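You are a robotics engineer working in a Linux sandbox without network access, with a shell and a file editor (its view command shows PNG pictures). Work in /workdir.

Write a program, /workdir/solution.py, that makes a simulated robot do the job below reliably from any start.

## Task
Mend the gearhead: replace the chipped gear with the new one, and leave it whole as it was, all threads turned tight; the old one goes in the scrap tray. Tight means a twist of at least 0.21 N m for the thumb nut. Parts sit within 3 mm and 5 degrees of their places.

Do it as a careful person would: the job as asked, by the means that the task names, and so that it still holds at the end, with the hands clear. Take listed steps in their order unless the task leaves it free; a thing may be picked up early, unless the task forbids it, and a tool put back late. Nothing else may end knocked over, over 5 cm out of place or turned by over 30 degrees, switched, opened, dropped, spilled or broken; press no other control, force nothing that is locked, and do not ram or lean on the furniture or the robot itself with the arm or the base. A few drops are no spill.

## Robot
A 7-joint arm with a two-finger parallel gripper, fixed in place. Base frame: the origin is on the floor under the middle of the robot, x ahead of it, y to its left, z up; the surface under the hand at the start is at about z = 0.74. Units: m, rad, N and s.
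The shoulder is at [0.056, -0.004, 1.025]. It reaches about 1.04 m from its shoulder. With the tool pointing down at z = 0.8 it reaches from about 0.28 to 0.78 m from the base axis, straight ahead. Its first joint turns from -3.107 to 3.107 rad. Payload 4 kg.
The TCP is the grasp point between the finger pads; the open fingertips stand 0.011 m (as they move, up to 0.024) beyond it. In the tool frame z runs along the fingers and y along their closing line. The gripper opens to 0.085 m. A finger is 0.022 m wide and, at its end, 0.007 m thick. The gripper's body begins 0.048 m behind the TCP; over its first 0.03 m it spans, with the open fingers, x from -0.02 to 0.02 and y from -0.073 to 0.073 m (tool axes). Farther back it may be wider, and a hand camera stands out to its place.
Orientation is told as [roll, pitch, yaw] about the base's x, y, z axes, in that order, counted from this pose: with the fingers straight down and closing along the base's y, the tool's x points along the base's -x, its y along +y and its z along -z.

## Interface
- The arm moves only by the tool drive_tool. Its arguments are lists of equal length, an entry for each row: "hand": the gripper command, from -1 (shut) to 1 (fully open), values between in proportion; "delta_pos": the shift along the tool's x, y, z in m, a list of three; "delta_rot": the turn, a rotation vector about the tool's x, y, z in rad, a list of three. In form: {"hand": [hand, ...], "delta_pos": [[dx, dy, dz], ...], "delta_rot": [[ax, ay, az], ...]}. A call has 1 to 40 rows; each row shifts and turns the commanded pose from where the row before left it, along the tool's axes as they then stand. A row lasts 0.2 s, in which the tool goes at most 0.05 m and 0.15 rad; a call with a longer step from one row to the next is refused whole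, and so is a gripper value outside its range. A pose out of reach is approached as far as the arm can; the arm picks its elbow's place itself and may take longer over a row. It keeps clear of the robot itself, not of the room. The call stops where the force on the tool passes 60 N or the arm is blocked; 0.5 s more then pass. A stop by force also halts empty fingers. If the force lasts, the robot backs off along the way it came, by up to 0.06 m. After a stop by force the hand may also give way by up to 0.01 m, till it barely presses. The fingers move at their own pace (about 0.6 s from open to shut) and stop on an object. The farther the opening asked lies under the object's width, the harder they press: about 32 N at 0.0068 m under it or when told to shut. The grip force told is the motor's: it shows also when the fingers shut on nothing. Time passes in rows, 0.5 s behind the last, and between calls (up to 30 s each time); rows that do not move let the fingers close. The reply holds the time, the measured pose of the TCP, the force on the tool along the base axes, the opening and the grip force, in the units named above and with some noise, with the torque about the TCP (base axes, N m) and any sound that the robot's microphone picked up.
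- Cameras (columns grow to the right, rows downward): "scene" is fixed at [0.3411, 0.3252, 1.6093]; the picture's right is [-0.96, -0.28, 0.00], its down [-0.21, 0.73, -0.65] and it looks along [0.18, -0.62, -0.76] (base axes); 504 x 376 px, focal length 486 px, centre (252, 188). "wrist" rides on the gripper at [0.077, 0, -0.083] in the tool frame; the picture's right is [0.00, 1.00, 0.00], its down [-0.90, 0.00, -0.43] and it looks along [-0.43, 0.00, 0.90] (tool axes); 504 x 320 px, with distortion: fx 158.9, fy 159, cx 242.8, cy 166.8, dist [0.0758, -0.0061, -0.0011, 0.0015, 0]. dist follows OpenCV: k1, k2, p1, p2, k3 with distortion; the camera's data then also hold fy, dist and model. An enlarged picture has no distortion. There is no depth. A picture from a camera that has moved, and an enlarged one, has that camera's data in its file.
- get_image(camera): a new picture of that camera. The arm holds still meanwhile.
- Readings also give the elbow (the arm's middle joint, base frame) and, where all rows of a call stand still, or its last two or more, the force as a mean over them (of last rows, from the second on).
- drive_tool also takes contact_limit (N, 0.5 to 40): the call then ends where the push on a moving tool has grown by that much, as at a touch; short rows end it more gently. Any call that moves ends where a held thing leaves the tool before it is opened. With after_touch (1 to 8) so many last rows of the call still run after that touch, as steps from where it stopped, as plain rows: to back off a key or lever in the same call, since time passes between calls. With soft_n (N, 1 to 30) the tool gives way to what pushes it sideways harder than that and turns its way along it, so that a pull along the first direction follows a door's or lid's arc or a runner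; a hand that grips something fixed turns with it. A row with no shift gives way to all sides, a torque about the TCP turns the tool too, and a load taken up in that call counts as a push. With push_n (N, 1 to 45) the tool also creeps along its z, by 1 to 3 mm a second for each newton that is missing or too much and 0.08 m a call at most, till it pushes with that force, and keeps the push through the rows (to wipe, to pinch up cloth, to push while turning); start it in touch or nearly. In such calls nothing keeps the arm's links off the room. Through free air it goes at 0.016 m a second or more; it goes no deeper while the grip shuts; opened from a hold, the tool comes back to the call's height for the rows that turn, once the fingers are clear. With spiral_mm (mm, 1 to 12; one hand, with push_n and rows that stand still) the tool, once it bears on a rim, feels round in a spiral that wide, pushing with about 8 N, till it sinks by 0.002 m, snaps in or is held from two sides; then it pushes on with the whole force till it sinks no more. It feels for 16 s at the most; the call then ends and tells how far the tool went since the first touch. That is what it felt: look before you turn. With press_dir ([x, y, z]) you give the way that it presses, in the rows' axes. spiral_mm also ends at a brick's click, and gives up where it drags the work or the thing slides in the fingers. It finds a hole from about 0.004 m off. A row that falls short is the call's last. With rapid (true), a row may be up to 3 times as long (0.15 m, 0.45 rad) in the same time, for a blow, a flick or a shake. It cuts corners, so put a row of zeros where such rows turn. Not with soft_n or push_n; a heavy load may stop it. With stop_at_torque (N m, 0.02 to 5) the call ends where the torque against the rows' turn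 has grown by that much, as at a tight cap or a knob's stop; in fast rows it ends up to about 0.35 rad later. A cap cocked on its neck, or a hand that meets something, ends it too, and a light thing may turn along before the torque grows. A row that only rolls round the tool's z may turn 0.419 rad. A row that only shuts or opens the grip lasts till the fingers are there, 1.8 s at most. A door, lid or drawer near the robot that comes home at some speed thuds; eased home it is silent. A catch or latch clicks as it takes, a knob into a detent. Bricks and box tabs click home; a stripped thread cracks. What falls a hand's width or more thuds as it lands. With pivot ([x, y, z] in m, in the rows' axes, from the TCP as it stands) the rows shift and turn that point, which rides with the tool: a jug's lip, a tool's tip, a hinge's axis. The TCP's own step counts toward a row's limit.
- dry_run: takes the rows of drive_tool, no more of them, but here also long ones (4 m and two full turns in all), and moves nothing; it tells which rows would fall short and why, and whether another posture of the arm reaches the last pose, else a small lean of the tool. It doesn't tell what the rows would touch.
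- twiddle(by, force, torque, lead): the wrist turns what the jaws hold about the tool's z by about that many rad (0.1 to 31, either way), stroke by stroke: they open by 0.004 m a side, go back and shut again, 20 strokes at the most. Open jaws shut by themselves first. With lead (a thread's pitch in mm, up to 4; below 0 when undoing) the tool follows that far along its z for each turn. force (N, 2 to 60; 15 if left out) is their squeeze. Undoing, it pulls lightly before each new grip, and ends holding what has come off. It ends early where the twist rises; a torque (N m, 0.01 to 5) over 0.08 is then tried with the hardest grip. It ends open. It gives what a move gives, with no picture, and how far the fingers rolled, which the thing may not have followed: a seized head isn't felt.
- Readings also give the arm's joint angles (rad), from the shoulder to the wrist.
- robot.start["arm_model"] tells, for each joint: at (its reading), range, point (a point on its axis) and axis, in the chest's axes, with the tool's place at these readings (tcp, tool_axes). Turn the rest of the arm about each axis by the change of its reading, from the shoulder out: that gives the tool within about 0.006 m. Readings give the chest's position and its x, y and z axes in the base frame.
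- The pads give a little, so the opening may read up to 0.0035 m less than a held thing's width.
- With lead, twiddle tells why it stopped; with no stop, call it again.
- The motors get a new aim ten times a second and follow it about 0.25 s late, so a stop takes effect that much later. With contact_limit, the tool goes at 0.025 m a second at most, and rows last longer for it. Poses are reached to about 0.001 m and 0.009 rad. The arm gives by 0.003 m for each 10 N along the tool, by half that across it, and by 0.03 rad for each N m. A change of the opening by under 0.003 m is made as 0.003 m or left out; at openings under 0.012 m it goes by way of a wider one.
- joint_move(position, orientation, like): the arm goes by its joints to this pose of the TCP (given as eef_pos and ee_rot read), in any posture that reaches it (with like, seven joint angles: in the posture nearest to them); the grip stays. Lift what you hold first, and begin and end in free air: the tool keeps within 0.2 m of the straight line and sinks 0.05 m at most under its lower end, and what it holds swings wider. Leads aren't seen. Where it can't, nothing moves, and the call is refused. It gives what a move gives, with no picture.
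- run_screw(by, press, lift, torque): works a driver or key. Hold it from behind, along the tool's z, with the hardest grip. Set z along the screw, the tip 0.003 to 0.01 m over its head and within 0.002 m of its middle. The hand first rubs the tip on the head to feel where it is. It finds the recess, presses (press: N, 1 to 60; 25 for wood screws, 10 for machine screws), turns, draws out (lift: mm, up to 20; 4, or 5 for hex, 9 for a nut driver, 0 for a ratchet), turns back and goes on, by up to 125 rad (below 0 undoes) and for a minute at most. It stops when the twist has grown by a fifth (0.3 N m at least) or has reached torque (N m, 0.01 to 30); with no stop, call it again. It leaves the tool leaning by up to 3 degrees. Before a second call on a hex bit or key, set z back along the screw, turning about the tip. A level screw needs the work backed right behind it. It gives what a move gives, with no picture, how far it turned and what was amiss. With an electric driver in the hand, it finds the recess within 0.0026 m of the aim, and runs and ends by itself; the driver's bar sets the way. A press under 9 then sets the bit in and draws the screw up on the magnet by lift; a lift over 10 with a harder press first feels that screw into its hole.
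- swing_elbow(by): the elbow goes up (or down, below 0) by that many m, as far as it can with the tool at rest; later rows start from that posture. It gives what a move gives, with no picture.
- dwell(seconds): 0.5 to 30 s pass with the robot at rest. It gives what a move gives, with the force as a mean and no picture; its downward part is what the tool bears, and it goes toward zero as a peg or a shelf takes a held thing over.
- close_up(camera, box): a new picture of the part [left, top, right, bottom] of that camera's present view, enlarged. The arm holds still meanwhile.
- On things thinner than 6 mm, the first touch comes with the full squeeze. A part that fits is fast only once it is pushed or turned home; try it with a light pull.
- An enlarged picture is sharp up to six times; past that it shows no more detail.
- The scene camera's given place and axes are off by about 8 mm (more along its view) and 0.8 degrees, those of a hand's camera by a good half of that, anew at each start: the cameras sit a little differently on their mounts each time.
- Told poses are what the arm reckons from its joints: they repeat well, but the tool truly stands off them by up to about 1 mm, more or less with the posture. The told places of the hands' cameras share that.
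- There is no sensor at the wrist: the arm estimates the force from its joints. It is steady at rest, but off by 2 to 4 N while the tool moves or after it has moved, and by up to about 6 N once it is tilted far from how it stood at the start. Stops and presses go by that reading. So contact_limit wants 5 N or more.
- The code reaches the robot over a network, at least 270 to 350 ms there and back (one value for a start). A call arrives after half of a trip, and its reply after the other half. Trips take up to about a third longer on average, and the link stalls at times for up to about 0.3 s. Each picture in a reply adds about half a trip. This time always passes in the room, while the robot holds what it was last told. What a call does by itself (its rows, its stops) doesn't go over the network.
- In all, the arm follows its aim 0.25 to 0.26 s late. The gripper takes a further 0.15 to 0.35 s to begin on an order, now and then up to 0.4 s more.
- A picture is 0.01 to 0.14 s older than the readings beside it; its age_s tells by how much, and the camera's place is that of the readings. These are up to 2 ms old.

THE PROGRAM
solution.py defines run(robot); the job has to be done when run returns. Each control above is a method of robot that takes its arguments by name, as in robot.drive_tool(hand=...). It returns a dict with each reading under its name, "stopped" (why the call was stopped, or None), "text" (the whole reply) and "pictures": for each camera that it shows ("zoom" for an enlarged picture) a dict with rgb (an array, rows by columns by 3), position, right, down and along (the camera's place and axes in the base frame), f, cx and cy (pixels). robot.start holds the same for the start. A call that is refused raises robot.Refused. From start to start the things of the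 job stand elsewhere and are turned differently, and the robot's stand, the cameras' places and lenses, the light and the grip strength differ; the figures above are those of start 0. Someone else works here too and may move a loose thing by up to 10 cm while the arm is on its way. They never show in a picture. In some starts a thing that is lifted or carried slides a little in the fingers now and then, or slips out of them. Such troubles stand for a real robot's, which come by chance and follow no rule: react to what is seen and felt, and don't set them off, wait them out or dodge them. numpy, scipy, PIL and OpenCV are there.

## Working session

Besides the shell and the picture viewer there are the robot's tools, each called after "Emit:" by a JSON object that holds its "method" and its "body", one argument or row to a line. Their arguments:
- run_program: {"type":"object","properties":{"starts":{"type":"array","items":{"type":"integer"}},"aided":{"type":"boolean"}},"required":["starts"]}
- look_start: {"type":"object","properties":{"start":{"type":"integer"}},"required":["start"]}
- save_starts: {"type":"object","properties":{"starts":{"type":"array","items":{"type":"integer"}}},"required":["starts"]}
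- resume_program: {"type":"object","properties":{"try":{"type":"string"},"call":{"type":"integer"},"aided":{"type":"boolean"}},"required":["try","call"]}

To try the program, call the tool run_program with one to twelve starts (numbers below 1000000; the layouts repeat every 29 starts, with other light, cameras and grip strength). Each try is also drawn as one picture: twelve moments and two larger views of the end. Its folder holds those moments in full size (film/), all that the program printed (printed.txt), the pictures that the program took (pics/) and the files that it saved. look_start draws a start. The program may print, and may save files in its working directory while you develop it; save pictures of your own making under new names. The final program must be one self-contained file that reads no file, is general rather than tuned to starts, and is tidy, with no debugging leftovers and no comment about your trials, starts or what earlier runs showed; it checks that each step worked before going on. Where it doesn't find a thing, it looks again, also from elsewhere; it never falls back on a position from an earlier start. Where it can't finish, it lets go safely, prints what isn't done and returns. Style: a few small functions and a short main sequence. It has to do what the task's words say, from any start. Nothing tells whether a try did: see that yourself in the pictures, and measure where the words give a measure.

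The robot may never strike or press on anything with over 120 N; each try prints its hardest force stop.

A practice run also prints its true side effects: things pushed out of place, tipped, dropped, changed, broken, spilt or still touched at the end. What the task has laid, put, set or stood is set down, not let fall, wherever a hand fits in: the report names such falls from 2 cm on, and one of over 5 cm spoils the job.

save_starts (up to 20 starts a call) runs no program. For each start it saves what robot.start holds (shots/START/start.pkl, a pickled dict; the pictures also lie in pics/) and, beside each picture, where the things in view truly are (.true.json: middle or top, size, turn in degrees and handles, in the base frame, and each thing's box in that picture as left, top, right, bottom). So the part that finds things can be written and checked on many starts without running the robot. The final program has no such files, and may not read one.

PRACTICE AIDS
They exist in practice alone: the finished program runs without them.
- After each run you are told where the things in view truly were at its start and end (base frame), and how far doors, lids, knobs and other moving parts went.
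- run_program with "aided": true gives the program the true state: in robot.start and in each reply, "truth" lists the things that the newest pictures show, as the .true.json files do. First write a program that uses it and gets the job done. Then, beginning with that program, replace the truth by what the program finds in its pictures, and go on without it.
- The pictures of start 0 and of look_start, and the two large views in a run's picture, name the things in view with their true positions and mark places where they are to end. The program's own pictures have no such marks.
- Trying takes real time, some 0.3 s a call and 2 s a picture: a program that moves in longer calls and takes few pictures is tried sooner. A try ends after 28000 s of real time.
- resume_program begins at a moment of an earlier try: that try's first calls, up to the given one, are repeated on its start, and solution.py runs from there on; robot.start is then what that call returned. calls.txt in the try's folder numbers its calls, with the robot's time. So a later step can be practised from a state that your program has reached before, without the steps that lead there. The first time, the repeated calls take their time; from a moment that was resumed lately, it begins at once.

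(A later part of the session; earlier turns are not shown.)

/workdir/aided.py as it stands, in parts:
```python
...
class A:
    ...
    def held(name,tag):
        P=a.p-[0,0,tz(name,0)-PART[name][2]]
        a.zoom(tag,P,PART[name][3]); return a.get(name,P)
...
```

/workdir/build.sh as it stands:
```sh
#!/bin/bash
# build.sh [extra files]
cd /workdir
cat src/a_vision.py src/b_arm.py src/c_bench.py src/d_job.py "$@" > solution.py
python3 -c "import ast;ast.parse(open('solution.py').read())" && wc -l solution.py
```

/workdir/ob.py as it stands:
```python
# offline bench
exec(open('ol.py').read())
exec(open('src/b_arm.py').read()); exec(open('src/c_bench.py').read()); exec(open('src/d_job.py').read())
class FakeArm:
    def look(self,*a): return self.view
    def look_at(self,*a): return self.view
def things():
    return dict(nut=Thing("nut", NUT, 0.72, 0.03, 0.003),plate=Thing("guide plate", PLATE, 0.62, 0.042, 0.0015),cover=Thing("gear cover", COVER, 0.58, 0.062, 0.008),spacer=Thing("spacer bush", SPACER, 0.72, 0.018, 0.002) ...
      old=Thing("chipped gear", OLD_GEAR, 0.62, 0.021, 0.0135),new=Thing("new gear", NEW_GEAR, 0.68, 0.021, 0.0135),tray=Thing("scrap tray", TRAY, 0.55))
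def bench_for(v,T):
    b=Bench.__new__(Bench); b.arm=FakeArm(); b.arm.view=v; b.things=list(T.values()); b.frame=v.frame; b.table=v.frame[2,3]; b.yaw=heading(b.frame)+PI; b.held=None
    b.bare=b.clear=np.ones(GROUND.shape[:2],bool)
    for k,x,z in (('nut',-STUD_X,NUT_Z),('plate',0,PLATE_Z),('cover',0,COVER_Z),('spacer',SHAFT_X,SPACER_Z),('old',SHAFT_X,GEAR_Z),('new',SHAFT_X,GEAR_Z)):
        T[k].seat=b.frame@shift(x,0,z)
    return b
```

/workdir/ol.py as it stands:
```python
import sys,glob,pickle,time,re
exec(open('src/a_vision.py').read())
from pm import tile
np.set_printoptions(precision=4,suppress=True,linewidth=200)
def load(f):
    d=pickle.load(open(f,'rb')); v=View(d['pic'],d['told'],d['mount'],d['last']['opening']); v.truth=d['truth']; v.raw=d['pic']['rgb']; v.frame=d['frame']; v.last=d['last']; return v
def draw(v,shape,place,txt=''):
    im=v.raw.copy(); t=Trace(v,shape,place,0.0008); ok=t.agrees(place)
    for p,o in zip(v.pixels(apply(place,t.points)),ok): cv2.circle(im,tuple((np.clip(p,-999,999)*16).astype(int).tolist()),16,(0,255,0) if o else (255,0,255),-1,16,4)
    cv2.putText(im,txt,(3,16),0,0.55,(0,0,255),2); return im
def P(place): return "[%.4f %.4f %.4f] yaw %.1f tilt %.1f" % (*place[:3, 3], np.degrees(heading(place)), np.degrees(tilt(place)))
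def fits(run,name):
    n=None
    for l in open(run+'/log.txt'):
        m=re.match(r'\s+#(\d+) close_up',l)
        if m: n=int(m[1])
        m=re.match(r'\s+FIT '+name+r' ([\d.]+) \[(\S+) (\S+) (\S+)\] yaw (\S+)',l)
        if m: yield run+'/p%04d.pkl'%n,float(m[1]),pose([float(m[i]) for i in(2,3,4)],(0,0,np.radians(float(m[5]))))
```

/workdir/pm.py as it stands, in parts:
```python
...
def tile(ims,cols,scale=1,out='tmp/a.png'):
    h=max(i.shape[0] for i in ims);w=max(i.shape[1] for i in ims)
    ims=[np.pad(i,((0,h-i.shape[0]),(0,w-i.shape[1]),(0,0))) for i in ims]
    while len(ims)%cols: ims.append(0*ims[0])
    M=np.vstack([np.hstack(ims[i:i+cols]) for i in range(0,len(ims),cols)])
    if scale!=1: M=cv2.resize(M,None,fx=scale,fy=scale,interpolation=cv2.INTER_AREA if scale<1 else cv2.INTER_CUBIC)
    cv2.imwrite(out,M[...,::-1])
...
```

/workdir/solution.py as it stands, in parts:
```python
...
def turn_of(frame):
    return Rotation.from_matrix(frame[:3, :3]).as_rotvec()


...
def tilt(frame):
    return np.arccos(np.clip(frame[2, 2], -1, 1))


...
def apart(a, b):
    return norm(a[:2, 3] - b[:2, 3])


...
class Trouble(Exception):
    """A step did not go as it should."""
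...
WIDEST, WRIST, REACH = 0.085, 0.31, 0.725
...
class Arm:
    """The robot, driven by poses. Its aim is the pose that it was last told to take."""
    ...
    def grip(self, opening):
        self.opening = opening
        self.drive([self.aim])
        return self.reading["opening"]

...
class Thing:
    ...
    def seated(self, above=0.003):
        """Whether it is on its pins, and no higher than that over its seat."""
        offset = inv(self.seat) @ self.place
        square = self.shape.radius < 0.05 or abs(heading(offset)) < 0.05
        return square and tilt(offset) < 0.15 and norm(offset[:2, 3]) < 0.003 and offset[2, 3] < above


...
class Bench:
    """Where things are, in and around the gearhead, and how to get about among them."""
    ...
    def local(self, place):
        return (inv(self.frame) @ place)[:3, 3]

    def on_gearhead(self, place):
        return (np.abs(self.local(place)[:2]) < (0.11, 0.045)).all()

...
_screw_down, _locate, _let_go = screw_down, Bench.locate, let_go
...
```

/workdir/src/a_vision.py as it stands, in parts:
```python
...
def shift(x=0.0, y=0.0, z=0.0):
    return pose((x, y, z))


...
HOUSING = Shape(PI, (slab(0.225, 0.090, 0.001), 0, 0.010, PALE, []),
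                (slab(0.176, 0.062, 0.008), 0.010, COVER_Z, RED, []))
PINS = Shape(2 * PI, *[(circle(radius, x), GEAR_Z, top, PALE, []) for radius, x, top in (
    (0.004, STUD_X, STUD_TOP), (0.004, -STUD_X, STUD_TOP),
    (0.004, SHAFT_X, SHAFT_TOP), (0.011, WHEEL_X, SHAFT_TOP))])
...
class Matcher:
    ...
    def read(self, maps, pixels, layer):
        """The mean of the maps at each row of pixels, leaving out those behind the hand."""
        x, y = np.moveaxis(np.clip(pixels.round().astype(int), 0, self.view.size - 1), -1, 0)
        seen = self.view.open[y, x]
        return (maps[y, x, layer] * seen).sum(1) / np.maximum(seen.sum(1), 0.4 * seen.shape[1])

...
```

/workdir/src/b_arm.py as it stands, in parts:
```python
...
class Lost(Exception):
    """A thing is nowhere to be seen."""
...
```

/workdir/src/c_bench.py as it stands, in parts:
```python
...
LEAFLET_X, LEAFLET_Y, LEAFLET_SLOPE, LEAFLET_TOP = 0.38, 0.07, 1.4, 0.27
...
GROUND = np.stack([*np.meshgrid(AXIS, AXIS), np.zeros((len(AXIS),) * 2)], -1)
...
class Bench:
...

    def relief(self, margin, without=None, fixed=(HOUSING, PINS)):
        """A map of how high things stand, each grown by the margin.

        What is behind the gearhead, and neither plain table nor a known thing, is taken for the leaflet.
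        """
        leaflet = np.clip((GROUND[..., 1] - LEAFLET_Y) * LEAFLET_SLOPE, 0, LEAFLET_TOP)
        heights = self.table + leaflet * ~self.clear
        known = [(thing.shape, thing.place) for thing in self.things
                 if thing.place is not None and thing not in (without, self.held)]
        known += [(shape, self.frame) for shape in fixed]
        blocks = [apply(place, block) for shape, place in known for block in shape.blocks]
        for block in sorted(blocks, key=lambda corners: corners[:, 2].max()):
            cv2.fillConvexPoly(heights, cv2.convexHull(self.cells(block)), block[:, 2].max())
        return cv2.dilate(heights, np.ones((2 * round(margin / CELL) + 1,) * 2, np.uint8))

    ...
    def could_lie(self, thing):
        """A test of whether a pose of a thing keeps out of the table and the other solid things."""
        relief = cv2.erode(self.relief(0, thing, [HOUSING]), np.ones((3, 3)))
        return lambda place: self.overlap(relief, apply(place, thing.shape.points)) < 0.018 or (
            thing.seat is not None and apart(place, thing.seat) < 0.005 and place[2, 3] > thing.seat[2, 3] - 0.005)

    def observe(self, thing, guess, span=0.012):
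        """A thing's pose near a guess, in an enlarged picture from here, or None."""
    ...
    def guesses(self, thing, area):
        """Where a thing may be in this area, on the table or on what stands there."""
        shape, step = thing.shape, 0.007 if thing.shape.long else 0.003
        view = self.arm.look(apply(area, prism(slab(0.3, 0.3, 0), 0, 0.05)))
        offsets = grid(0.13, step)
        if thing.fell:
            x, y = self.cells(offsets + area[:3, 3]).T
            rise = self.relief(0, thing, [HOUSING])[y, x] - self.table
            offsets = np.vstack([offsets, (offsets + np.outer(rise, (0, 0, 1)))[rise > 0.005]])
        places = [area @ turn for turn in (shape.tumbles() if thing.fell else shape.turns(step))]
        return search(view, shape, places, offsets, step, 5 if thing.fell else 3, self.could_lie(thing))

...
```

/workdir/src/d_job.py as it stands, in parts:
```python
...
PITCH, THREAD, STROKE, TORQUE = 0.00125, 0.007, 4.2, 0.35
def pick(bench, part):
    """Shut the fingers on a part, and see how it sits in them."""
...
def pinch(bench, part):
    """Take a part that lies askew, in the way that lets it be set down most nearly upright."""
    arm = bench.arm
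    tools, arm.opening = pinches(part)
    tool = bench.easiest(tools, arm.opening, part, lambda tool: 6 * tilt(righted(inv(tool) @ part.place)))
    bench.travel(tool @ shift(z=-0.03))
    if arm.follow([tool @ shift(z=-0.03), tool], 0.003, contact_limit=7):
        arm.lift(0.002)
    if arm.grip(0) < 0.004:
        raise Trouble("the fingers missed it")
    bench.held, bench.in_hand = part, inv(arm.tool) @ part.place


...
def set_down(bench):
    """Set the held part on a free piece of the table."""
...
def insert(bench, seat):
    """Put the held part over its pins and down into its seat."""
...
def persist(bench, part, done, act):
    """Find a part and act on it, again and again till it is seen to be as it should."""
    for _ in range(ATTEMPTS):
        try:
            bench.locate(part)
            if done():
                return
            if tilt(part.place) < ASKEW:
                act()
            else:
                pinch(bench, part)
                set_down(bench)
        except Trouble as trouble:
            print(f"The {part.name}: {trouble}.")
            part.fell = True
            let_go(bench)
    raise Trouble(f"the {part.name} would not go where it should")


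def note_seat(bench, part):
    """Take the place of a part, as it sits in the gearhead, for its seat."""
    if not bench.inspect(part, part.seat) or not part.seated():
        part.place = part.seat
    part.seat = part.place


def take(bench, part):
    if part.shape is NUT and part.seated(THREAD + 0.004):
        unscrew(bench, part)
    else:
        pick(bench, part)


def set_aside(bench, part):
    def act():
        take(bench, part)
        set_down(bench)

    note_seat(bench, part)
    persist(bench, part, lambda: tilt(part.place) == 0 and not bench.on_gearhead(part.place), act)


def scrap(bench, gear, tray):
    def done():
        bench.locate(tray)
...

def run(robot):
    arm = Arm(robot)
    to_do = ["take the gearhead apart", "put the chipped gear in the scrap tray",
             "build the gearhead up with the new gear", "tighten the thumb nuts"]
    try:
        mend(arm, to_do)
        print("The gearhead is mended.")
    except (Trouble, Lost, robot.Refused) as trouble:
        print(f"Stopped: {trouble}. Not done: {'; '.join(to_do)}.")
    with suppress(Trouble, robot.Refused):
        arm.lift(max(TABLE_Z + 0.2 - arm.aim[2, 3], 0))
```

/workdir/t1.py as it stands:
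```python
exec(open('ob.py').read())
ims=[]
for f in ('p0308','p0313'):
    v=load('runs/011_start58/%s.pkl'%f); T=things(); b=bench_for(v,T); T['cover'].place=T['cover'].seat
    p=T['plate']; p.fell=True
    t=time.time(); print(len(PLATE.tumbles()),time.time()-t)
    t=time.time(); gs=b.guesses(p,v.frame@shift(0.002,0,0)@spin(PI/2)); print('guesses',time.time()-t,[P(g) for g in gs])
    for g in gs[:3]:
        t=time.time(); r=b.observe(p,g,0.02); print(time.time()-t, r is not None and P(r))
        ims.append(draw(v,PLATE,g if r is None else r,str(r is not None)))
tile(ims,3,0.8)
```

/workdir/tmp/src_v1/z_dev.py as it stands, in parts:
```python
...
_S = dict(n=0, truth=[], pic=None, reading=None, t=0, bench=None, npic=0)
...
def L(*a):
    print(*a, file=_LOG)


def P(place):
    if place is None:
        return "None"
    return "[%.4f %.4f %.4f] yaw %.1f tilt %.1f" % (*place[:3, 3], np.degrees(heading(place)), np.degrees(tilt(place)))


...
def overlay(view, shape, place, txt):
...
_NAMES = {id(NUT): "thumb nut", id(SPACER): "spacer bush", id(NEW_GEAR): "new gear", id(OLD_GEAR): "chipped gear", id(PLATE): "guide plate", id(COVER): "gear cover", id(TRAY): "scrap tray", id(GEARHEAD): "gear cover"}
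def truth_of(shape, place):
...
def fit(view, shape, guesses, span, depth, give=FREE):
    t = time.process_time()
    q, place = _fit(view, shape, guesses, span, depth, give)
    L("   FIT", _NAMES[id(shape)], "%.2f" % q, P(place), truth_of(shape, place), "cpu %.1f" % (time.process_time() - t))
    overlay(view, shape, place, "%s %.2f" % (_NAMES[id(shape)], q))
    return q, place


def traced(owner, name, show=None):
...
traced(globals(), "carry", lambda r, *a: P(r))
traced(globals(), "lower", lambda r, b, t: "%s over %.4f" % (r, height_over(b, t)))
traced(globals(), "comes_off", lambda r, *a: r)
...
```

View /workdir/tmp/a.png

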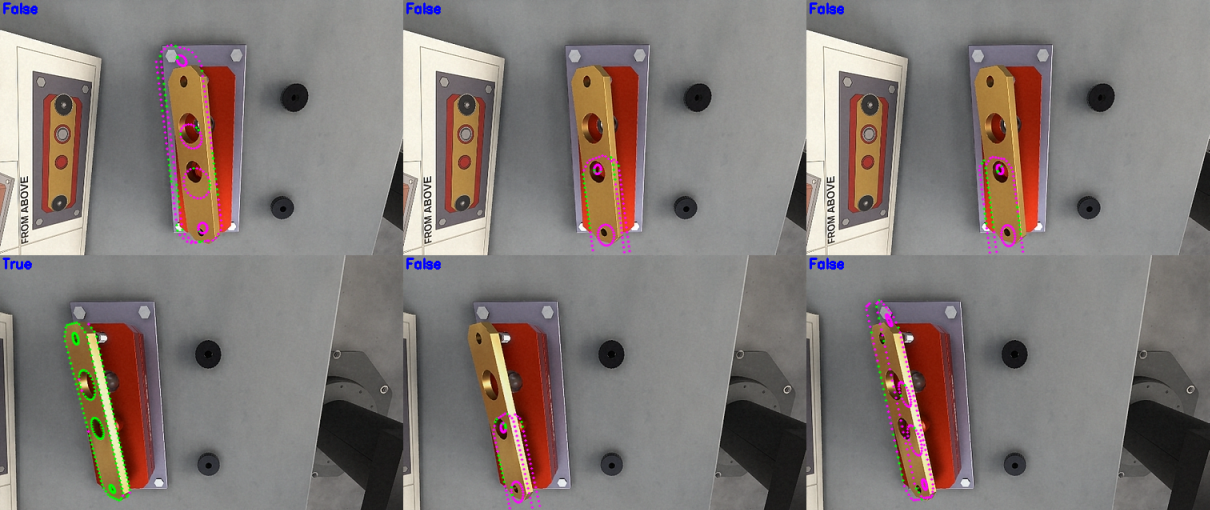

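```bash
cd /workdir && python3 - <<'EOF'
s=open('src/c_bench.py').read()
s=s.replace('''    def relief(self, margin, without=None, fixed=(HOUSING, PINS)):
        """A map of how high things stand, each grown by the margin.

        What is behind the gearhead, and neither plain table nor a known thing, is taken for the leaflet.
        """
        leaflet = np.clip((GROUND[..., 1] - LEAFLET_Y) * LEAFLET_SLOPE, 0, LEAFLET_TOP)
        heights = self.table + leaflet * ~self.clear
        known = [(thing.shape, thing.place) for thing in self.things
                 if thing.place is not None and thing not in (without, self.held)]
        known += [(shape, self.frame) for shape in fixed]
''','''    def relief(self, margin, without=None, wary=True):
        """A map of how high things stand, each grown by the margin.

        A wary map has the gearhead's pins too, and takes for the leaflet whatever is behind the
        gearhead and neither plain table nor a known thing.
        """
        leaflet = np.clip((GROUND[..., 1] - LEAFLET_Y) * LEAFLET_SLOPE, 0, LEAFLET_TOP)
        heights = self.table + leaflet * (wary & ~self.clear)
        known = [(thing.shape, thing.place) for thing in self.things
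                 if thing.place is not None and thing not in (without, self.held)]
        known += [(HOUSING, self.frame)] + wary * [(PINS, self.frame)]
''')
s=s.replace('self.relief(0, thing, [HOUSING]), np.ones','self.relief(0, thing, wary=False), np.ones')
s=s.replace('''            rise = self.relief(0, thing, [HOUSING])[y, x] - self.table
            offsets = np.vstack([offsets, (offsets + np.outer(rise, (0, 0, 1)))[rise > 0.005]])
''','''            under = self.relief(0.012, thing, wary=False)[y, x] - self.table
            offsets = np.vstack([offsets[under > z - 0.02] + (0, 0, z) for z in np.arange(0, 0.09, 0.0155)])
''')
open('src/c_bench.py','w').write(s)
EOF
python3 t1.py
cat > t2.py <<'EOF'
exec(open('ob.py').read())
ims=[]
for f in ('p0046','p0088'):
    v=load('runs/011_start62/%s.pkl'%f); T=things(); b=bench_for(v,T); T['cover'].place=T['cover'].seat
    tr=[t for t in v.truth if t['name']=='new gear']; print(tr)
    p=T['new']; c=tr[0]['centre']
    t=time.time(); gs=b.guesses(p,shift(c[0]+0.02,c[1]-0.03,b.table)); print('guesses',time.time()-t,[P(g) for g in gs])
    for g in gs[:3]:
        t=time.time(); r=b.observe(p,g,0.02); print(time.time()-t, r is not None and P(r))
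        ims.append(draw(v,p.shape,g if r is None else r,str(r is not None)))
tile(ims,3,0.8)
EOF
python3 t2.py
```

```text
2464 0.2216050624847412
guesses 51.10326313972473 ['[0.5426 -0.2018 0.8050] yaw 97.4 tilt 39.4', '[0.5478 -0.2076 0.8310] yaw 97.4 tilt 43.2', '[0.5286 -0.1033 0.8465] yaw 97.4 tilt 43.2', '[0.5418 -0.1029 0.8503] yaw 97.4 tilt 58.0', '[0.5468 -0.1687 0.8154] yaw 91.6 tilt 24.7']
6.515255451202393 [0.5381 -0.1797 0.8184] yaw -85.2 tilt 42.0
6.180131435394287 False
6.349246263504028 False
2464 0.1022496223449707
guesses 37.606184005737305 ['[0.5427 -0.1813 0.8096] yaw 97.4 tilt 36.9', '[0.5287 -0.0903 0.8251] yaw 97.4 tilt 36.9', '[0.5426 -0.0896 0.8275] yaw 97.4 tilt 72.8', '[0.5339 -0.1821 0.8182] yaw 97.4 tilt 90.0', '[0.5496 -0.2018 0.8171] yaw 97.4 tilt 72.2']
7.527184009552002 [0.5384 -0.1799 0.8183] yaw -85.5 tilt 41.4
6.255753755569458 False
6.543940782546997 False
[{'name': 'new gear', 'centre': [0.203, -0.376, 0.751], 'size': [0.044, 0.044, 0.022], 'yaw': -140.0, 'tilt': 0, 'foot_top_z': [0.74, 0.762]}]
guesses 0.18256187438964844 ['[0.2020 -0.3790 0.7391] yaw -7.7 tilt 0.0', '[0.1900 -0.3850 0.7391] yaw 0.0 tilt 0.0', '[0.1900 -0.3700 0.7391] yaw 0.0 tilt 0.0']
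0.5065491199493408 [0.2027 -0.3770 0.7391] yaw -5.0 tilt 0.0
0.49349260330200195 [0.2027 -0.3770 0.7391] yaw -5.0 tilt 0.0
0.46038198471069336 [0.2027 -0.3770 0.7391] yaw -5.0 tilt 0.0
[{'name': 'new gear', 'centre': [0.203, -0.376, 0.751], 'size': [0.044, 0.044, 0.022], 'yaw': -140.0, 'tilt': 0, 'foot_top_z': [0.74, 0.762]}]
guesses 0.1632227897644043 ['[0.2020 -0.3790 0.7391] yaw -7.7 tilt 0.0', '[0.1900 -0.3880 0.7391] yaw 7.7 tilt 0.0', '[0.1900 -0.3730 0.7391] yaw 0.0 tilt 0.0']
0.5078327655792236 [0.2026 -0.3771 0.7391] yaw -5.1 tilt 0.0
0.4190073013305664 [0.2026 -0.3771 0.7391] yaw 17.4 tilt 0.0
0.44023776054382324 [0.2026 -0.3771 0.7391] yaw -5.1 tilt 0.0
```

```bash
cd /workdir && python3 - <<'EOF'
s=open('src/d_job.py').read()
s=s.replace('''    if arm.grip(0) < 0.004:
        raise Trouble("the fingers missed it")
    bench.held, bench.in_hand = part, inv(arm.tool) @ part.place
''','''    if arm.grip(0) < 0.004:
        raise Trouble("the fingers missed it")
    bench.held, bench.in_hand, part.fell = part, inv(arm.tool) @ part.place, True
''')
s=s.replace('''        except Trouble as trouble:
            print(f"The {part.name}''','''        except (Trouble, bench.arm.robot.Refused) as trouble:
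            print(f"The {part.name}''')
s=s.replace('''def set_aside(bench, part):
    def act():
        take(bench, part)
        set_down(bench)

    note_seat(bench, part)
    persist(bench, part, lambda: tilt(part.place) == 0 and not bench.on_gearhead(part.place), act)
''','''def set_aside(bench, part):
    def done():
        return tilt(part.place) < 0.01 and part.place[2, 3] < bench.table + 0.001

    def act():
        take(bench, part)
        set_down(bench)

    note_seat(bench, part)
    persist(bench, part, done, act)
''')
open('src/d_job.py','w').write(s)
s=open('src/z_dev.py').read()
s=s.replace('''traced(globals(), "lower", lambda r, b, t: "%s''','''traced(globals(), "pinch", _held)
traced(globals(), "put", lambda r, *a: r)
traced(globals(), "lower", lambda r, b, t, *a: "%s''')
s=s.replace('''    L("   FIT", _NAMES[id(shape)], "%.2f" % q, P(place), truth_of(shape, place), "cpu %.1f" % (time.process_time() - t))
    overlay(view, shape, place, "%s %.2f" % (_NAMES[id(shape)], q))
''','''    L("   FIT", _NAMES[id(shape)], "%.2f" % q, P(place), truth_of(shape, place), "cpu %.1f" % (time.process_time() - t))
    if _S.get("best", (0, 0))[0] != _S["npic"] or q > _S["best"][1]:
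        _S["best"] = _S["npic"], q
        overlay(view, shape, place, "%s %.2f" % (_NAMES[id(shape)], q))
''')
s=s.replace('''def run(robot):
    try:''','''_let_go = let_go


def let_go(bench):
    if bench.held:
        L("LETGO", bench.held.name, "slipped", bench.arm.slipped, "local", bench.local(bench.arm.tool @ bench.in_hand))
    _let_go(bench)


def run(robot):
    try:''')
open('src/z_dev.py','w').write(s)
EOF
cat > src/x_drop.py <<'EOF'


# ---------------------------------------------------------------- dev: dropped parts
_drive = Arm.drive
_D = dict(done=set(), phase=0, rng=None, lateral=0.13, vertical=0.006)


def _dropping(self, poses, **options):
    b = _S["bench"]
    if b and b.held and "push_n" not in options and (b.held.name, _D["phase"]) not in _D["done"] and self.opening == 0:
        _D["rng"] = rng = _D["rng"] or np.random.default_rng(int(abs(b.frame[0, 3]) * 1e7) + SEED)
        for k, (a, p) in enumerate(zip([self.aim] + poses, poses)):
            x, y, z = b.local(p @ b.in_hand)
            if abs(x) < 0.13 and abs(y) < 0.08 and p[2, 3] > 0 and (p @ b.in_hand)[2, 3] > b.held.seat[2, 3] + 0.008 and k < 36:
                if rng.random() < (_D["lateral"] if apart(a, p) > 0.004 else _D["vertical"]):
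                    _D["done"].add((b.held.name, _D["phase"]))
                    batch = poses[:k + 2]
                    steps = [inv(a) @ c for a, c in zip([self.aim] + batch, batch)]
                    wide = min(self.reading["opening"] + 0.008, WIDEST)
                    L("DROP", b.held.name, "at", np.array([x, y, z]), "call", _S["n"])
                    self.reading = self.robot.drive_tool(
                        hand=[-1 if n < max(k - 1, 0) else wide / WIDEST * 2 - 1 for n in range(len(steps))],
                        delta_pos=[s[:3, 3].tolist() for s in steps], delta_rot=[turn_of(s).round(7).tolist() for s in steps])
                    self.aim, self.opening, self.slipped = self.tool, wide, True
                    raise Trouble("DROPPED")
    return _drive(self, poses, **options)


Arm.drive = _dropping
_fit_part = fit_part


def fit_part(bench, part):
    _D["phase"] = 1
    _fit_part(bench, part)


def fit_nut(bench, nut):
    def act():
        pick(bench, nut)
        insert(bench, nut.seat @ shift(z=THREAD))

    persist(bench, nut, lambda: nut.seated(THREAD + 0.004), act)


_guesses = Bench.guesses


def _few_guesses(self, thing, area):
    _D["looks"] = _D.get("looks", 0) + 1
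    if _D["looks"] > (5 if thing.fell else 12):
        raise Lost("dev: gave up on " + thing.name)
    return _guesses(self, thing, area)


_locate = Bench.locate


def _counted(self, thing):
    _D["looks"] = 0
    return _locate(self, thing)


Bench.guesses, Bench.locate = _few_guesses, _counted
SEED = 0
EOF
./build.sh src/z_dev.py src/x_drop.py && python3 -c "
import solution" && rm -f log.txt
```

```text
1494 solution.py
```

Emit:
{"method": "run_program", "body": {
  "starts": [87,88,89,90,91,92,93,94,95,96,97,98],
  "aided": true
}}

```text
start 87: the program ran to its end; ended at 436 s after 166 calls; force stops 0; side effects: head nut0 on the floor; picture: runs/012_start87/film.png
truly, at the start (base frame, m): dressing wheel middle [0.53, -0.215, 0.778], turned -80.0 degrees; new gear middle [0.409, -0.471, 0.751], turned 71.0 degrees; gear cover middle [0.53, -0.18, 0.798], turned -90.0 degrees; guide plate middle [0.53, -0.18, 0.806], turned -90.0 degrees; thumb nut middle [0.53, -0.104, 0.819], turned -90.0 degrees; thumb nut middle [0.53, -0.256, 0.819], turned -90.0 degrees; scrap tray top [0.661, -0.479, 0.744], turned -66.0 degrees
truly, at the end (base frame, m): dressing wheel middle [0.53, -0.215, 0.778], turned -80.0 degrees; new gear middle [0.409, -0.471, 0.751], turned 71.0 degrees; gear cover middle [0.53, -0.18, 0.798], turned -90.0 degrees; guide plate middle [0.53, -0.18, 0.806], turned -90.0 degrees; thumb nut middle [0.53, -0.256, 0.819], turned -90.0 degrees; scrap tray top [0.661, -0.479, 0.744], turned -66.0 degrees; scrap tray middle [0.661, -0.479, 0.757], turned -66.0 degrees
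The left thumb nut: DROPPED.
The left thumb nut: the fingers missed it.
The left thumb nut: the fingers missed it.
Stopped: dev: gave up on left thumb nut. Not done: take the gearhead apart; put the chipped gear in the scrap tray; build the gearhead up with the new gear; tighten the thumb nuts.
t 436.1 calls 166 cpu 137

start 88: the program ran to its end; ended at 779 s after 302 calls; force stops 0; side effects: head nut1 on the floor; picture: runs/012_start88/film.png
truly, at the start (base frame, m): new gear middle [0.051, -0.537, 0.751], turned 35.0 degrees; gear cover middle [0.283, -0.537, 0.798], turned -135.0 degrees; guide plate middle [0.283, -0.537, 0.806], turned -135.0 degrees; thumb nut middle [0.337, -0.484, 0.819], turned -135.0 degrees; thumb nut middle [0.229, -0.591, 0.819], turned -135.0 degrees; scrap tray top [0.018, -0.758, 0.744], turned -109.0 degrees
truly, at the end (base frame, m): dressing wheel middle [0.258, -0.562, 0.778], turned -125.0 degrees; new gear middle [0.051, -0.537, 0.751], turned 35.0 degrees; gear cover middle [0.283, -0.537, 0.798], turned -135.0 degrees; guide plate middle [0.283, -0.537, 0.806], turned -135.0 degrees; thumb nut middle [0.223, -0.386, 0.748], turned 82.0 degrees; thumb nut middle [0.4, -0.298, 0.008], turned -106.0 degrees; scrap tray top [0.018, -0.758, 0.744], turned -109.0 degrees; leaflet middle [0.426, -0.778, 0.873], turned -131.0 degrees
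The left thumb nut: DROPPED.
The right thumb nut: DROPPED.
The right thumb nut: the fingers missed it.
The right thumb nut: the fingers missed it.
The right thumb nut: the fingers missed it.
The right thumb nut: the fingers missed it.
The right thumb nut: the fingers missed it.
The right thumb nut: the fingers missed it.
The right thumb nut: the fingers missed it.
The right thumb nut: the fingers missed it.
The right thumb nut: the fingers missed it.
Stopped: the right thumb nut would not go where it should. Not done: take the gearhead apart; put the chipped gear in the scrap tray; build the gearhead up with the new gear; tighten the thumb nuts.
t 779.2 calls 302 cpu 144

start 89: the program ran to its end; ended at 1087 s after 421 calls; force stops 1, the hardest at 60 N; side effects: none; picture: runs/012_start89/film.png
truly, at the start (base frame, m): dressing wheel middle [0.48, -0.115, 0.778], turned -80.0 degrees; new gear middle [0.488, -0.279, 0.751], turned -16.0 degrees; gear cover middle [0.48, -0.08, 0.798], turned -90.0 degrees; guide plate middle [0.48, -0.08, 0.806], turned -90.0 degrees; thumb nut middle [0.48, -0.004, 0.819], turned -90.0 degrees; thumb nut middle [0.48, -0.156, 0.819], turned -90.0 degrees; scrap tray top [0.331, -0.138, 0.744], turned -143.0 degrees; scrap tray middle [0.331, -0.138, 0.757], turned -143.0 degrees; leaflet middle [0.765, -0.192, 0.873], turned -81.0 degrees
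truly, at the end (base frame, m): drive pinion middle [0.48, -0.038, 0.767], turned -75.0 degrees; dressing wheel middle [0.48, -0.115, 0.778], turned -80.0 degrees; new gear middle [0.547, -0.312, 0.751], turned -13.0 degrees; spacer bush middle [0.424, -0.073, 0.746], turned -91.0 degrees; gear cover middle [0.481, 0.175, 0.764], turned -90.0 degrees; guide plate middle [0.572, 0.175, 0.744], turned -90.0 degrees; thumb nut middle [0.361, 0.046, 0.748], turned 163.0 degrees; thumb nut middle [0.42, -0.275, 0.748], turned -165.0 degrees; chipped gear middle [0.408, -0.036, 0.751], turned -108.0 degrees; scrap tray top [0.344, -0.094, 0.744], turned -144.0 degrees; scrap tray middle [0.344, -0.094, 0.757], turned -144.0 degrees
The left thumb nut: DROPPED.
The spacer bush: DROPPED.
The chipped gear: DROPPED.
The chipped gear: the fingers missed it.
The chipped gear: the fingers missed it.
The chipped gear: the fingers missed it.
The chipped gear: the fingers missed it.
The chipped gear: the fingers missed it.
The chipped gear: stopped in row 1: the force on the tool passed its limit at 60 N (the readings are from after the stop); the commanded pose is now the measured one.
The chipped gear: it is not in the fingers as it should be.
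The chipped gear: it is not in the fingers as it should be.
The chipped gear: it is not in the fingers as it should be.
Stopped: the chipped gear would not go where it should. Not done: put the chipped gear in the scrap tray; build the gearhead up with the new gear; tighten the thumb nuts.
t 1087.2 calls 421 cpu 327

start 90: the program ran to its end; ended at 344 s after 142 calls; force stops 0; side effects: none; picture: runs/012_start90/film.png
truly, at the start (base frame, m): new gear middle [0.21, -0.471, 0.751], turned 118.0 degrees; gear cover middle [0.354, -0.537, 0.798], turned -135.0 degrees; guide plate middle [0.354, -0.537, 0.806], turned -135.0 degrees; thumb nut middle [0.407, -0.484, 0.819], turned -135.0 degrees; thumb nut middle [0.3, -0.591, 0.819], turned -135.0 degrees; scrap tray top [0.099, -0.677, 0.744], turned -93.0 degrees
truly, at the end (base frame, m): new gear middle [0.21, -0.471, 0.751], turned 118.0 degrees; gear cover middle [0.354, -0.537, 0.798], turned -135.0 degrees; guide plate middle [0.354, -0.537, 0.806], turned -135.0 degrees; thumb nut middle [0.407, -0.361, 0.748], turned -61.0 degrees; thumb nut middle [0.3, -0.591, 0.819], turned -135.0 degrees; scrap tray top [0.099, -0.677, 0.744], turned -93.0 degrees; leaflet middle [0.557, -0.686, 0.873], turned -148.0 degrees; scrap tray middle [0.099, -0.677, 0.757], turned -93.0 degrees
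The left thumb nut: DROPPED.
The left thumb nut: the arm fell short of its aim.
Stopped: the arm fell short of its aim. Not done: take the gearhead apart; put the chipped gear in the scrap tray; build the gearhead up with the new gear; tighten the thumb nuts.
t 344.0 calls 142 cpu 95

start 91: the program ran to its end; ended at 1526 s after 366 calls; force stops 0; side effects: none; picture: runs/012_start91/film.png
truly, at the start (base frame, m): dressing wheel middle [0.293, -0.456, 0.778], turned -125.0 degrees; new gear middle [0.203, -0.376, 0.751], turned -140.0 degrees; gear cover middle [0.318, -0.431, 0.798], turned -135.0 degrees; guide plate middle [0.318, -0.431, 0.806], turned -135.0 degrees; thumb nut middle [0.372, -0.378, 0.819], turned -135.0 degrees; thumb nut middle [0.264, -0.485, 0.819], turned -135.0 degrees; scrap tray top [0.143, -0.636, 0.744], turned 170.0 degrees; leaflet middle [0.501, -0.611, 0.873], turned -126.0 degrees
truly, at the end (base frame, m): drive pinion middle [0.348, -0.401, 0.767], turned -120.0 degrees; dressing wheel middle [0.293, -0.456, 0.778], turned -125.0 degrees; new gear middle [0.207, -0.374, 0.751], turned -133.0 degrees; spacer bush middle [0.323, -0.426, 0.79], turned -135.0 degrees; gear cover middle [0.715, -0.259, 0.763], turned -143.0 degrees; guide plate middle [0.393, -0.209, 0.744], turned -135.0 degrees; thumb nut middle [0.246, -0.248, 0.748], turned 21.0 degrees; thumb nut middle [0.25, -0.39, 0.748], turned 169.0 degrees; chipped gear middle [0.323, -0.425, 0.773], turned -135.0 degrees; scrap tray top [0.143, -0.636, 0.744], turned 170.0 degrees; leaflet middle [0.501, -0.611, 0.873], turned -126.0 degrees
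The left thumb nut: DROPPED.
The left thumb nut: it slipped out of the fingers.
The right thumb nut: DROPPED.
The guide plate: DROPPED.
The gear cover: DROPPED.
The gear cover: it slipped out of the fingers.
The gear cover: the arm fell short of its aim.
The gear cover: the arm fell short of its aim.
The gear cover: the arm fell short of its aim.
The gear cover: the arm fell short of its aim.
The gear cover: the arm fell short of its aim.
The gear cover: the arm fell short of its aim.
The gear cover: the arm fell short of its aim.
Stopped: the gear cover would not go where it should. Not done: take the gearhead apart; put the chipped gear in the scrap tray; build the gearhead up with the new gear; tighten the thumb nuts.
t 1525.8 calls 366 cpu 1337

start 92: the program ran to its end; ended at 931 s after 300 calls; force stops 0; side effects: none; picture: runs/012_start92/film.png
truly, at the start (base frame, m): dressing wheel middle [0.329, -0.562, 0.778], turned -125.0 degrees; new gear middle [0.091, -0.669, 0.751], turned 35.0 degrees; gear cover middle [0.354, -0.537, 0.798], turned -135.0 degrees; guide plate middle [0.354, -0.537, 0.806], turned -135.0 degrees; thumb nut middle [0.407, -0.484, 0.819], turned -135.0 degrees; thumb nut middle [0.3, -0.591, 0.819], turned -135.0 degrees; scrap tray top [0.138, -0.817, 0.744], turned -112.0 degrees
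truly, at the end (base frame, m): drive pinion middle [0.384, -0.507, 0.767], turned -120.0 degrees; dressing wheel middle [0.329, -0.562, 0.778], turned -125.0 degrees; new gear middle [0.091, -0.669, 0.751], turned 35.0 degrees; spacer bush middle [0.247, -0.432, 0.746], turned -135.0 degrees; gear cover middle [0.545, -0.388, 0.764], turned -135.0 degrees; guide plate middle [0.301, -0.483, 0.744], turned -135.0 degrees; thumb nut middle [0.374, -0.368, 0.748], turned -11.0 degrees; thumb nut middle [0.183, -0.559, 0.748], turned -106.0 degrees; chipped gear middle [0.14, -0.811, 0.755], turned 48.0 degrees; scrap tray top [0.138, -0.817, 0.744], turned -112.0 degrees; scrap tray middle [0.138, -0.817, 0.757], turned -112.0 degrees; leaflet middle [0.541, -0.712, 0.873], turned -142.0 degrees
The guide plate: DROPPED.
The gear cover: DROPPED.
The chipped gear: DROPPED.
Stopped: dev: gave up on chipped gear. Not done: put the chipped gear in the scrap tray; build the gearhead up with the new gear; tighten the thumb nuts.
t 930.3 calls 300 cpu 326

start 93: the program ran to its end; ended at 1014 s after 325 calls; force stops 0; side effects: none; picture: runs/012_start93/film.png
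truly, at the start (base frame, m): dressing wheel middle [0.53, -0.215, 0.778], turned -80.0 degrees; new gear middle [0.408, -0.45, 0.751], turned 179.0 degrees; gear cover middle [0.53, -0.18, 0.798], turned -90.0 degrees; guide plate middle [0.53, -0.18, 0.806], turned -90.0 degrees; thumb nut middle [0.53, -0.104, 0.819], turned -90.0 degrees; thumb nut middle [0.53, -0.256, 0.819], turned -90.0 degrees; scrap tray top [0.574, -0.391, 0.744], turned 87.0 degrees; scrap tray middle [0.574, -0.391, 0.757], turned 87.0 degrees
truly, at the end (base frame, m): drive pinion middle [0.53, -0.138, 0.767], turned -75.0 degrees; dressing wheel middle [0.53, -0.215, 0.778], turned -80.0 degrees; new gear middle [0.408, -0.45, 0.751], turned 179.0 degrees; spacer bush middle [0.353, -0.068, 0.746], turned -153.0 degrees; gear cover middle [0.621, 0.09, 0.764], turned -90.0 degrees; guide plate middle [0.351, -0.241, 0.744], turned -90.0 degrees; thumb nut middle [0.426, -0.044, 0.748], turned 36.0 degrees; thumb nut middle [0.426, -0.312, 0.748], turned -85.0 degrees; chipped gear middle [0.575, -0.391, 0.755], turned 109.0 degrees; scrap tray top [0.574, -0.391, 0.744], turned 87.0 degrees; scrap tray middle [0.574, -0.391, 0.757], turned 87.0 degrees
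The spacer bush: DROPPED.
The chipped gear: DROPPED.
The chipped gear: the fingers missed it.
Stopped: dev: gave up on chipped gear. Not done: put the chipped gear in the scrap tray; build the gearhead up with the new gear; tighten the thumb nuts.
t 1014.2 calls 325 cpu 387

start 94: the program ran to its end; ended at 1213 s after 380 calls; force stops 0; side effects: none; picture: runs/012_start94/film.png
truly, at the start (base frame, m): dressing wheel middle [0.293, -0.527, 0.778], turned -125.0 degrees; new gear middle [0.192, -0.396, 0.751], turned 143.0 degrees; gear cover middle [0.318, -0.502, 0.798], turned -135.0 degrees; guide plate middle [0.318, -0.502, 0.806], turned -135.0 degrees; thumb nut middle [0.372, -0.448, 0.819], turned -135.0 degrees; thumb nut middle [0.264, -0.556, 0.819], turned -135.0 degrees; scrap tray top [0.131, -0.666, 0.744], turned 21.0 degrees; leaflet middle [0.475, -0.679, 0.873], turned -146.0 degrees
truly, at the end (base frame, m): drive pinion middle [0.349, -0.472, 0.767], turned -114.0 degrees; dressing wheel middle [0.293, -0.527, 0.778], turned -125.0 degrees; new gear middle [0.192, -0.396, 0.751], turned 143.0 degrees; spacer bush middle [0.254, -0.354, 0.746], turned -135.0 degrees; gear cover middle [0.393, -0.216, 0.764], turned -135.0 degrees; guide plate middle [0.552, -0.396, 0.744], turned 45.0 degrees; thumb nut middle [0.337, -0.364, 0.748], turned -159.0 degrees; thumb nut middle [0.148, -0.519, 0.748], turned 2.0 degrees; chipped gear middle [0.132, -0.668, 0.755], turned 20.0 degrees; scrap tray top [0.131, -0.666, 0.744], turned 21.0 degrees; leaflet middle [0.475, -0.679, 0.873], turned -146.0 degrees
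The left thumb nut: DROPPED.
The chipped gear: DROPPED.
The chipped gear: there is no room for it on the table.
The chipped gear: it slipped out of the fingers.
The chipped gear: the arm fell short of its aim.
The chipped gear: the arm fell short of its aim.
The chipped gear: the arm fell short of its aim.
The chipped gear: the arm fell short of its aim.
The chipped gear: the arm fell short of its aim.
The chipped gear: the arm fell short of its aim.
Stopped: the chipped gear would not go where it should. Not done: put the chipped gear in the scrap tray; build the gearhead up with the new gear; tighten the thumb nuts.
t 1212.5 calls 380 cpu 461

start 95: the program ran to its end; ended at 794 s after 292 calls; force stops 0; side effects: none; picture: runs/012_start95/film.png
truly, at the start (base frame, m): dressing wheel middle [0.258, -0.562, 0.778], turned -125.0 degrees; new gear middle [0.113, -0.466, 0.751], turned 171.0 degrees; gear cover middle [0.283, -0.537, 0.798], turned -135.0 degrees; guide plate middle [0.283, -0.537, 0.806], turned -135.0 degrees; thumb nut middle [0.337, -0.484, 0.819], turned -135.0 degrees; thumb nut middle [0.229, -0.591, 0.819], turned -135.0 degrees; scrap tray top [0.127, -0.706, 0.744], turned -152.0 degrees
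truly, at the end (base frame, m): drive pinion middle [0.313, -0.507, 0.767], turned -120.0 degrees; dressing wheel middle [0.258, -0.562, 0.778], turned -125.0 degrees; new gear middle [0.113, -0.466, 0.751], turned 171.0 degrees; spacer bush middle [0.197, -0.433, 0.746], turned -135.0 degrees; gear cover middle [0.453, -0.304, 0.764], turned -135.0 degrees; guide plate middle [-0.004, -0.57, 0.744], turned -135.0 degrees; thumb nut middle [0.303, -0.366, 0.748], turned 3.0 degrees; thumb nut middle [0.102, -0.569, 0.748], turned -96.0 degrees; chipped gear middle [0.125, -0.706, 0.755], turned -130.0 degrees; scrap tray top [0.127, -0.706, 0.744], turned -152.0 degrees; scrap tray middle [0.127, -0.706, 0.757], turned -152.0 degrees
The right thumb nut: DROPPED.
The chipped gear: DROPPED.
Stopped: dev: gave up on chipped gear. Not done: put the chipped gear in the scrap tray; build the gearhead up with the new gear; tighten the thumb nuts.
t 793.9 calls 292 cpu 227

start 96: the program ran to its end; ended at 830 s after 330 calls; force stops 0; side effects: none; picture: runs/012_start96/film.png
truly, at the start (base frame, m): dressing wheel middle [0.329, -0.562, 0.778], turned -125.0 degrees; new gear middle [0.07, -0.611, 0.751], turned 124.0 degrees; gear cover middle [0.354, -0.537, 0.798], turned -135.0 degrees; guide plate middle [0.354, -0.537, 0.806], turned -135.0 degrees; thumb nut middle [0.407, -0.484, 0.819], turned -135.0 degrees; thumb nut middle [0.3, -0.591, 0.819], turned -135.0 degrees; scrap tray top [0.102, -0.802, 0.744], turned -131.0 degrees; leaflet middle [0.598, -0.62, 0.873], turned -121.0 degrees
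truly, at the end (base frame, m): drive pinion middle [0.384, -0.508, 0.767], turned -120.0 degrees; dressing wheel middle [0.329, -0.562, 0.778], turned -125.0 degrees; new gear middle [0.07, -0.611, 0.751], turned 124.0 degrees; spacer bush middle [0.313, -0.486, 0.749], turned -134.0 degrees; gear cover middle [0.544, -0.368, 0.764], turned -135.0 degrees; guide plate middle [0.277, -0.475, 0.744], turned -131.0 degrees; thumb nut middle [0.375, -0.364, 0.748], turned 14.0 degrees; thumb nut middle [0.183, -0.557, 0.748], turned -107.0 degrees; chipped gear middle [0.358, -0.531, 0.773], turned -135.0 degrees; scrap tray top [0.102, -0.802, 0.744], turned -131.0 degrees; leaflet middle [0.598, -0.62, 0.873], turned -121.0 degrees
The guide plate: DROPPED.
The spacer bush: DROPPED.
The spacer bush: the fingers missed it.
The spacer bush: the fingers missed it.
The spacer bush: the fingers missed it.
The spacer bush: the fingers missed it.
The spacer bush: the fingers missed it.
The spacer bush: the fingers missed it.
The spacer bush: the fingers missed it.
The spacer bush: the fingers missed it.
The spacer bush: the fingers missed it.
Stopped: the spacer bush would not go where it should. Not done: take the gearhead apart; put the chipped gear in the scrap tray; build the gearhead up with the new gear; tighten the thumb nuts.
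t 829.8 calls 330 cpu 207

start 97: the program ran to its end; ended at 655 s after 231 calls; force stops 0; side effects: head nut0 on the floor; picture: runs/012_start97/film.png
truly, at the start (base frame, m): dressing wheel middle [0.48, -0.165, 0.778], turned -80.0 degrees; new gear middle [0.322, -0.315, 0.751], turned 177.0 degrees; gear cover middle [0.48, -0.13, 0.798], turned -90.0 degrees; guide plate middle [0.48, -0.13, 0.806], turned -90.0 degrees; thumb nut middle [0.48, -0.054, 0.819], turned -90.0 degrees; thumb nut middle [0.48, -0.206, 0.819], turned -90.0 degrees; scrap tray top [0.374, -0.447, 0.744], turned -83.0 degrees; leaflet middle [0.698, -0.048, 0.873], turned -70.0 degrees
truly, at the end (base frame, m): dressing wheel middle [0.48, -0.165, 0.778], turned -80.0 degrees; new gear middle [0.322, -0.315, 0.751], turned 177.0 degrees; gear cover middle [0.48, -0.13, 0.798], turned -90.0 degrees; guide plate middle [0.48, -0.13, 0.806], turned -90.0 degrees; thumb nut middle [0.48, -0.206, 0.819], turned -90.0 degrees; scrap tray top [0.374, -0.447, 0.744], turned -83.0 degrees; leaflet middle [0.717, -0.042, 0.873], turned -67.0 degrees
The left thumb nut: DROPPED.
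The left thumb nut: the fingers missed it.
The left thumb nut: the fingers missed it.
The left thumb nut: the fingers missed it.
The left thumb nut: the fingers missed it.
The left thumb nut: the fingers missed it.
The left thumb nut: the fingers missed it.
The left thumb nut: the fingers missed it.
The left thumb nut: the fingers missed it.
The left thumb nut: the fingers missed it.
Stopped: the left thumb nut would not go where it should. Not done: take the gearhead apart; put the chipped gear in the scrap tray; build the gearhead up with the new gear; tighten the thumb nuts.
t 654.7 calls 231 cpu 136

start 98: the program ran to its end; ended at 682 s after 231 calls; force stops 0; side effects: none; picture: runs/012_start98/film.png
truly, at the start (base frame, m): dressing wheel middle [0.329, -0.562, 0.778], turned -125.0 degrees; new gear middle [0.236, -0.668, 0.751], turned 137.0 degrees; gear cover middle [0.354, -0.537, 0.798], turned -135.0 degrees; guide plate middle [0.354, -0.537, 0.806], turned -135.0 degrees; thumb nut middle [0.407, -0.484, 0.819], turned -135.0 degrees; thumb nut middle [0.3, -0.591, 0.819], turned -135.0 degrees; scrap tray top [0.174, -0.795, 0.744], turned -143.0 degrees
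truly, at the end (base frame, m): dressing wheel middle [0.329, -0.562, 0.778], turned -125.0 degrees; new gear middle [0.236, -0.668, 0.751], turned 137.0 degrees; gear cover middle [0.354, -0.538, 0.798], turned -135.0 degrees; guide plate middle [0.247, -0.428, 0.761], turned -138.0 degrees; thumb nut middle [0.386, -0.377, 0.748], turned 4.0 degrees; thumb nut middle [0.211, -0.59, 0.748], turned -32.0 degrees; scrap tray top [0.174, -0.795, 0.744], turned -143.0 degrees; leaflet middle [0.573, -0.639, 0.873], turned -119.0 degrees; scrap tray middle [0.174, -0.795, 0.757], turned -143.0 degrees
The right thumb nut: DROPPED.
The guide plate: DROPPED.
The guide plate: it caught on something as it was lifted.
The guide plate: the arm fell short of its aim.
Stopped: the arm fell short of its aim. Not done: take the gearhead apart; put the chipped gear in the scrap tray; build the gearhead up with the new gear; tighten the thumb nuts.
t 681.4 calls 231 cpu 287
```

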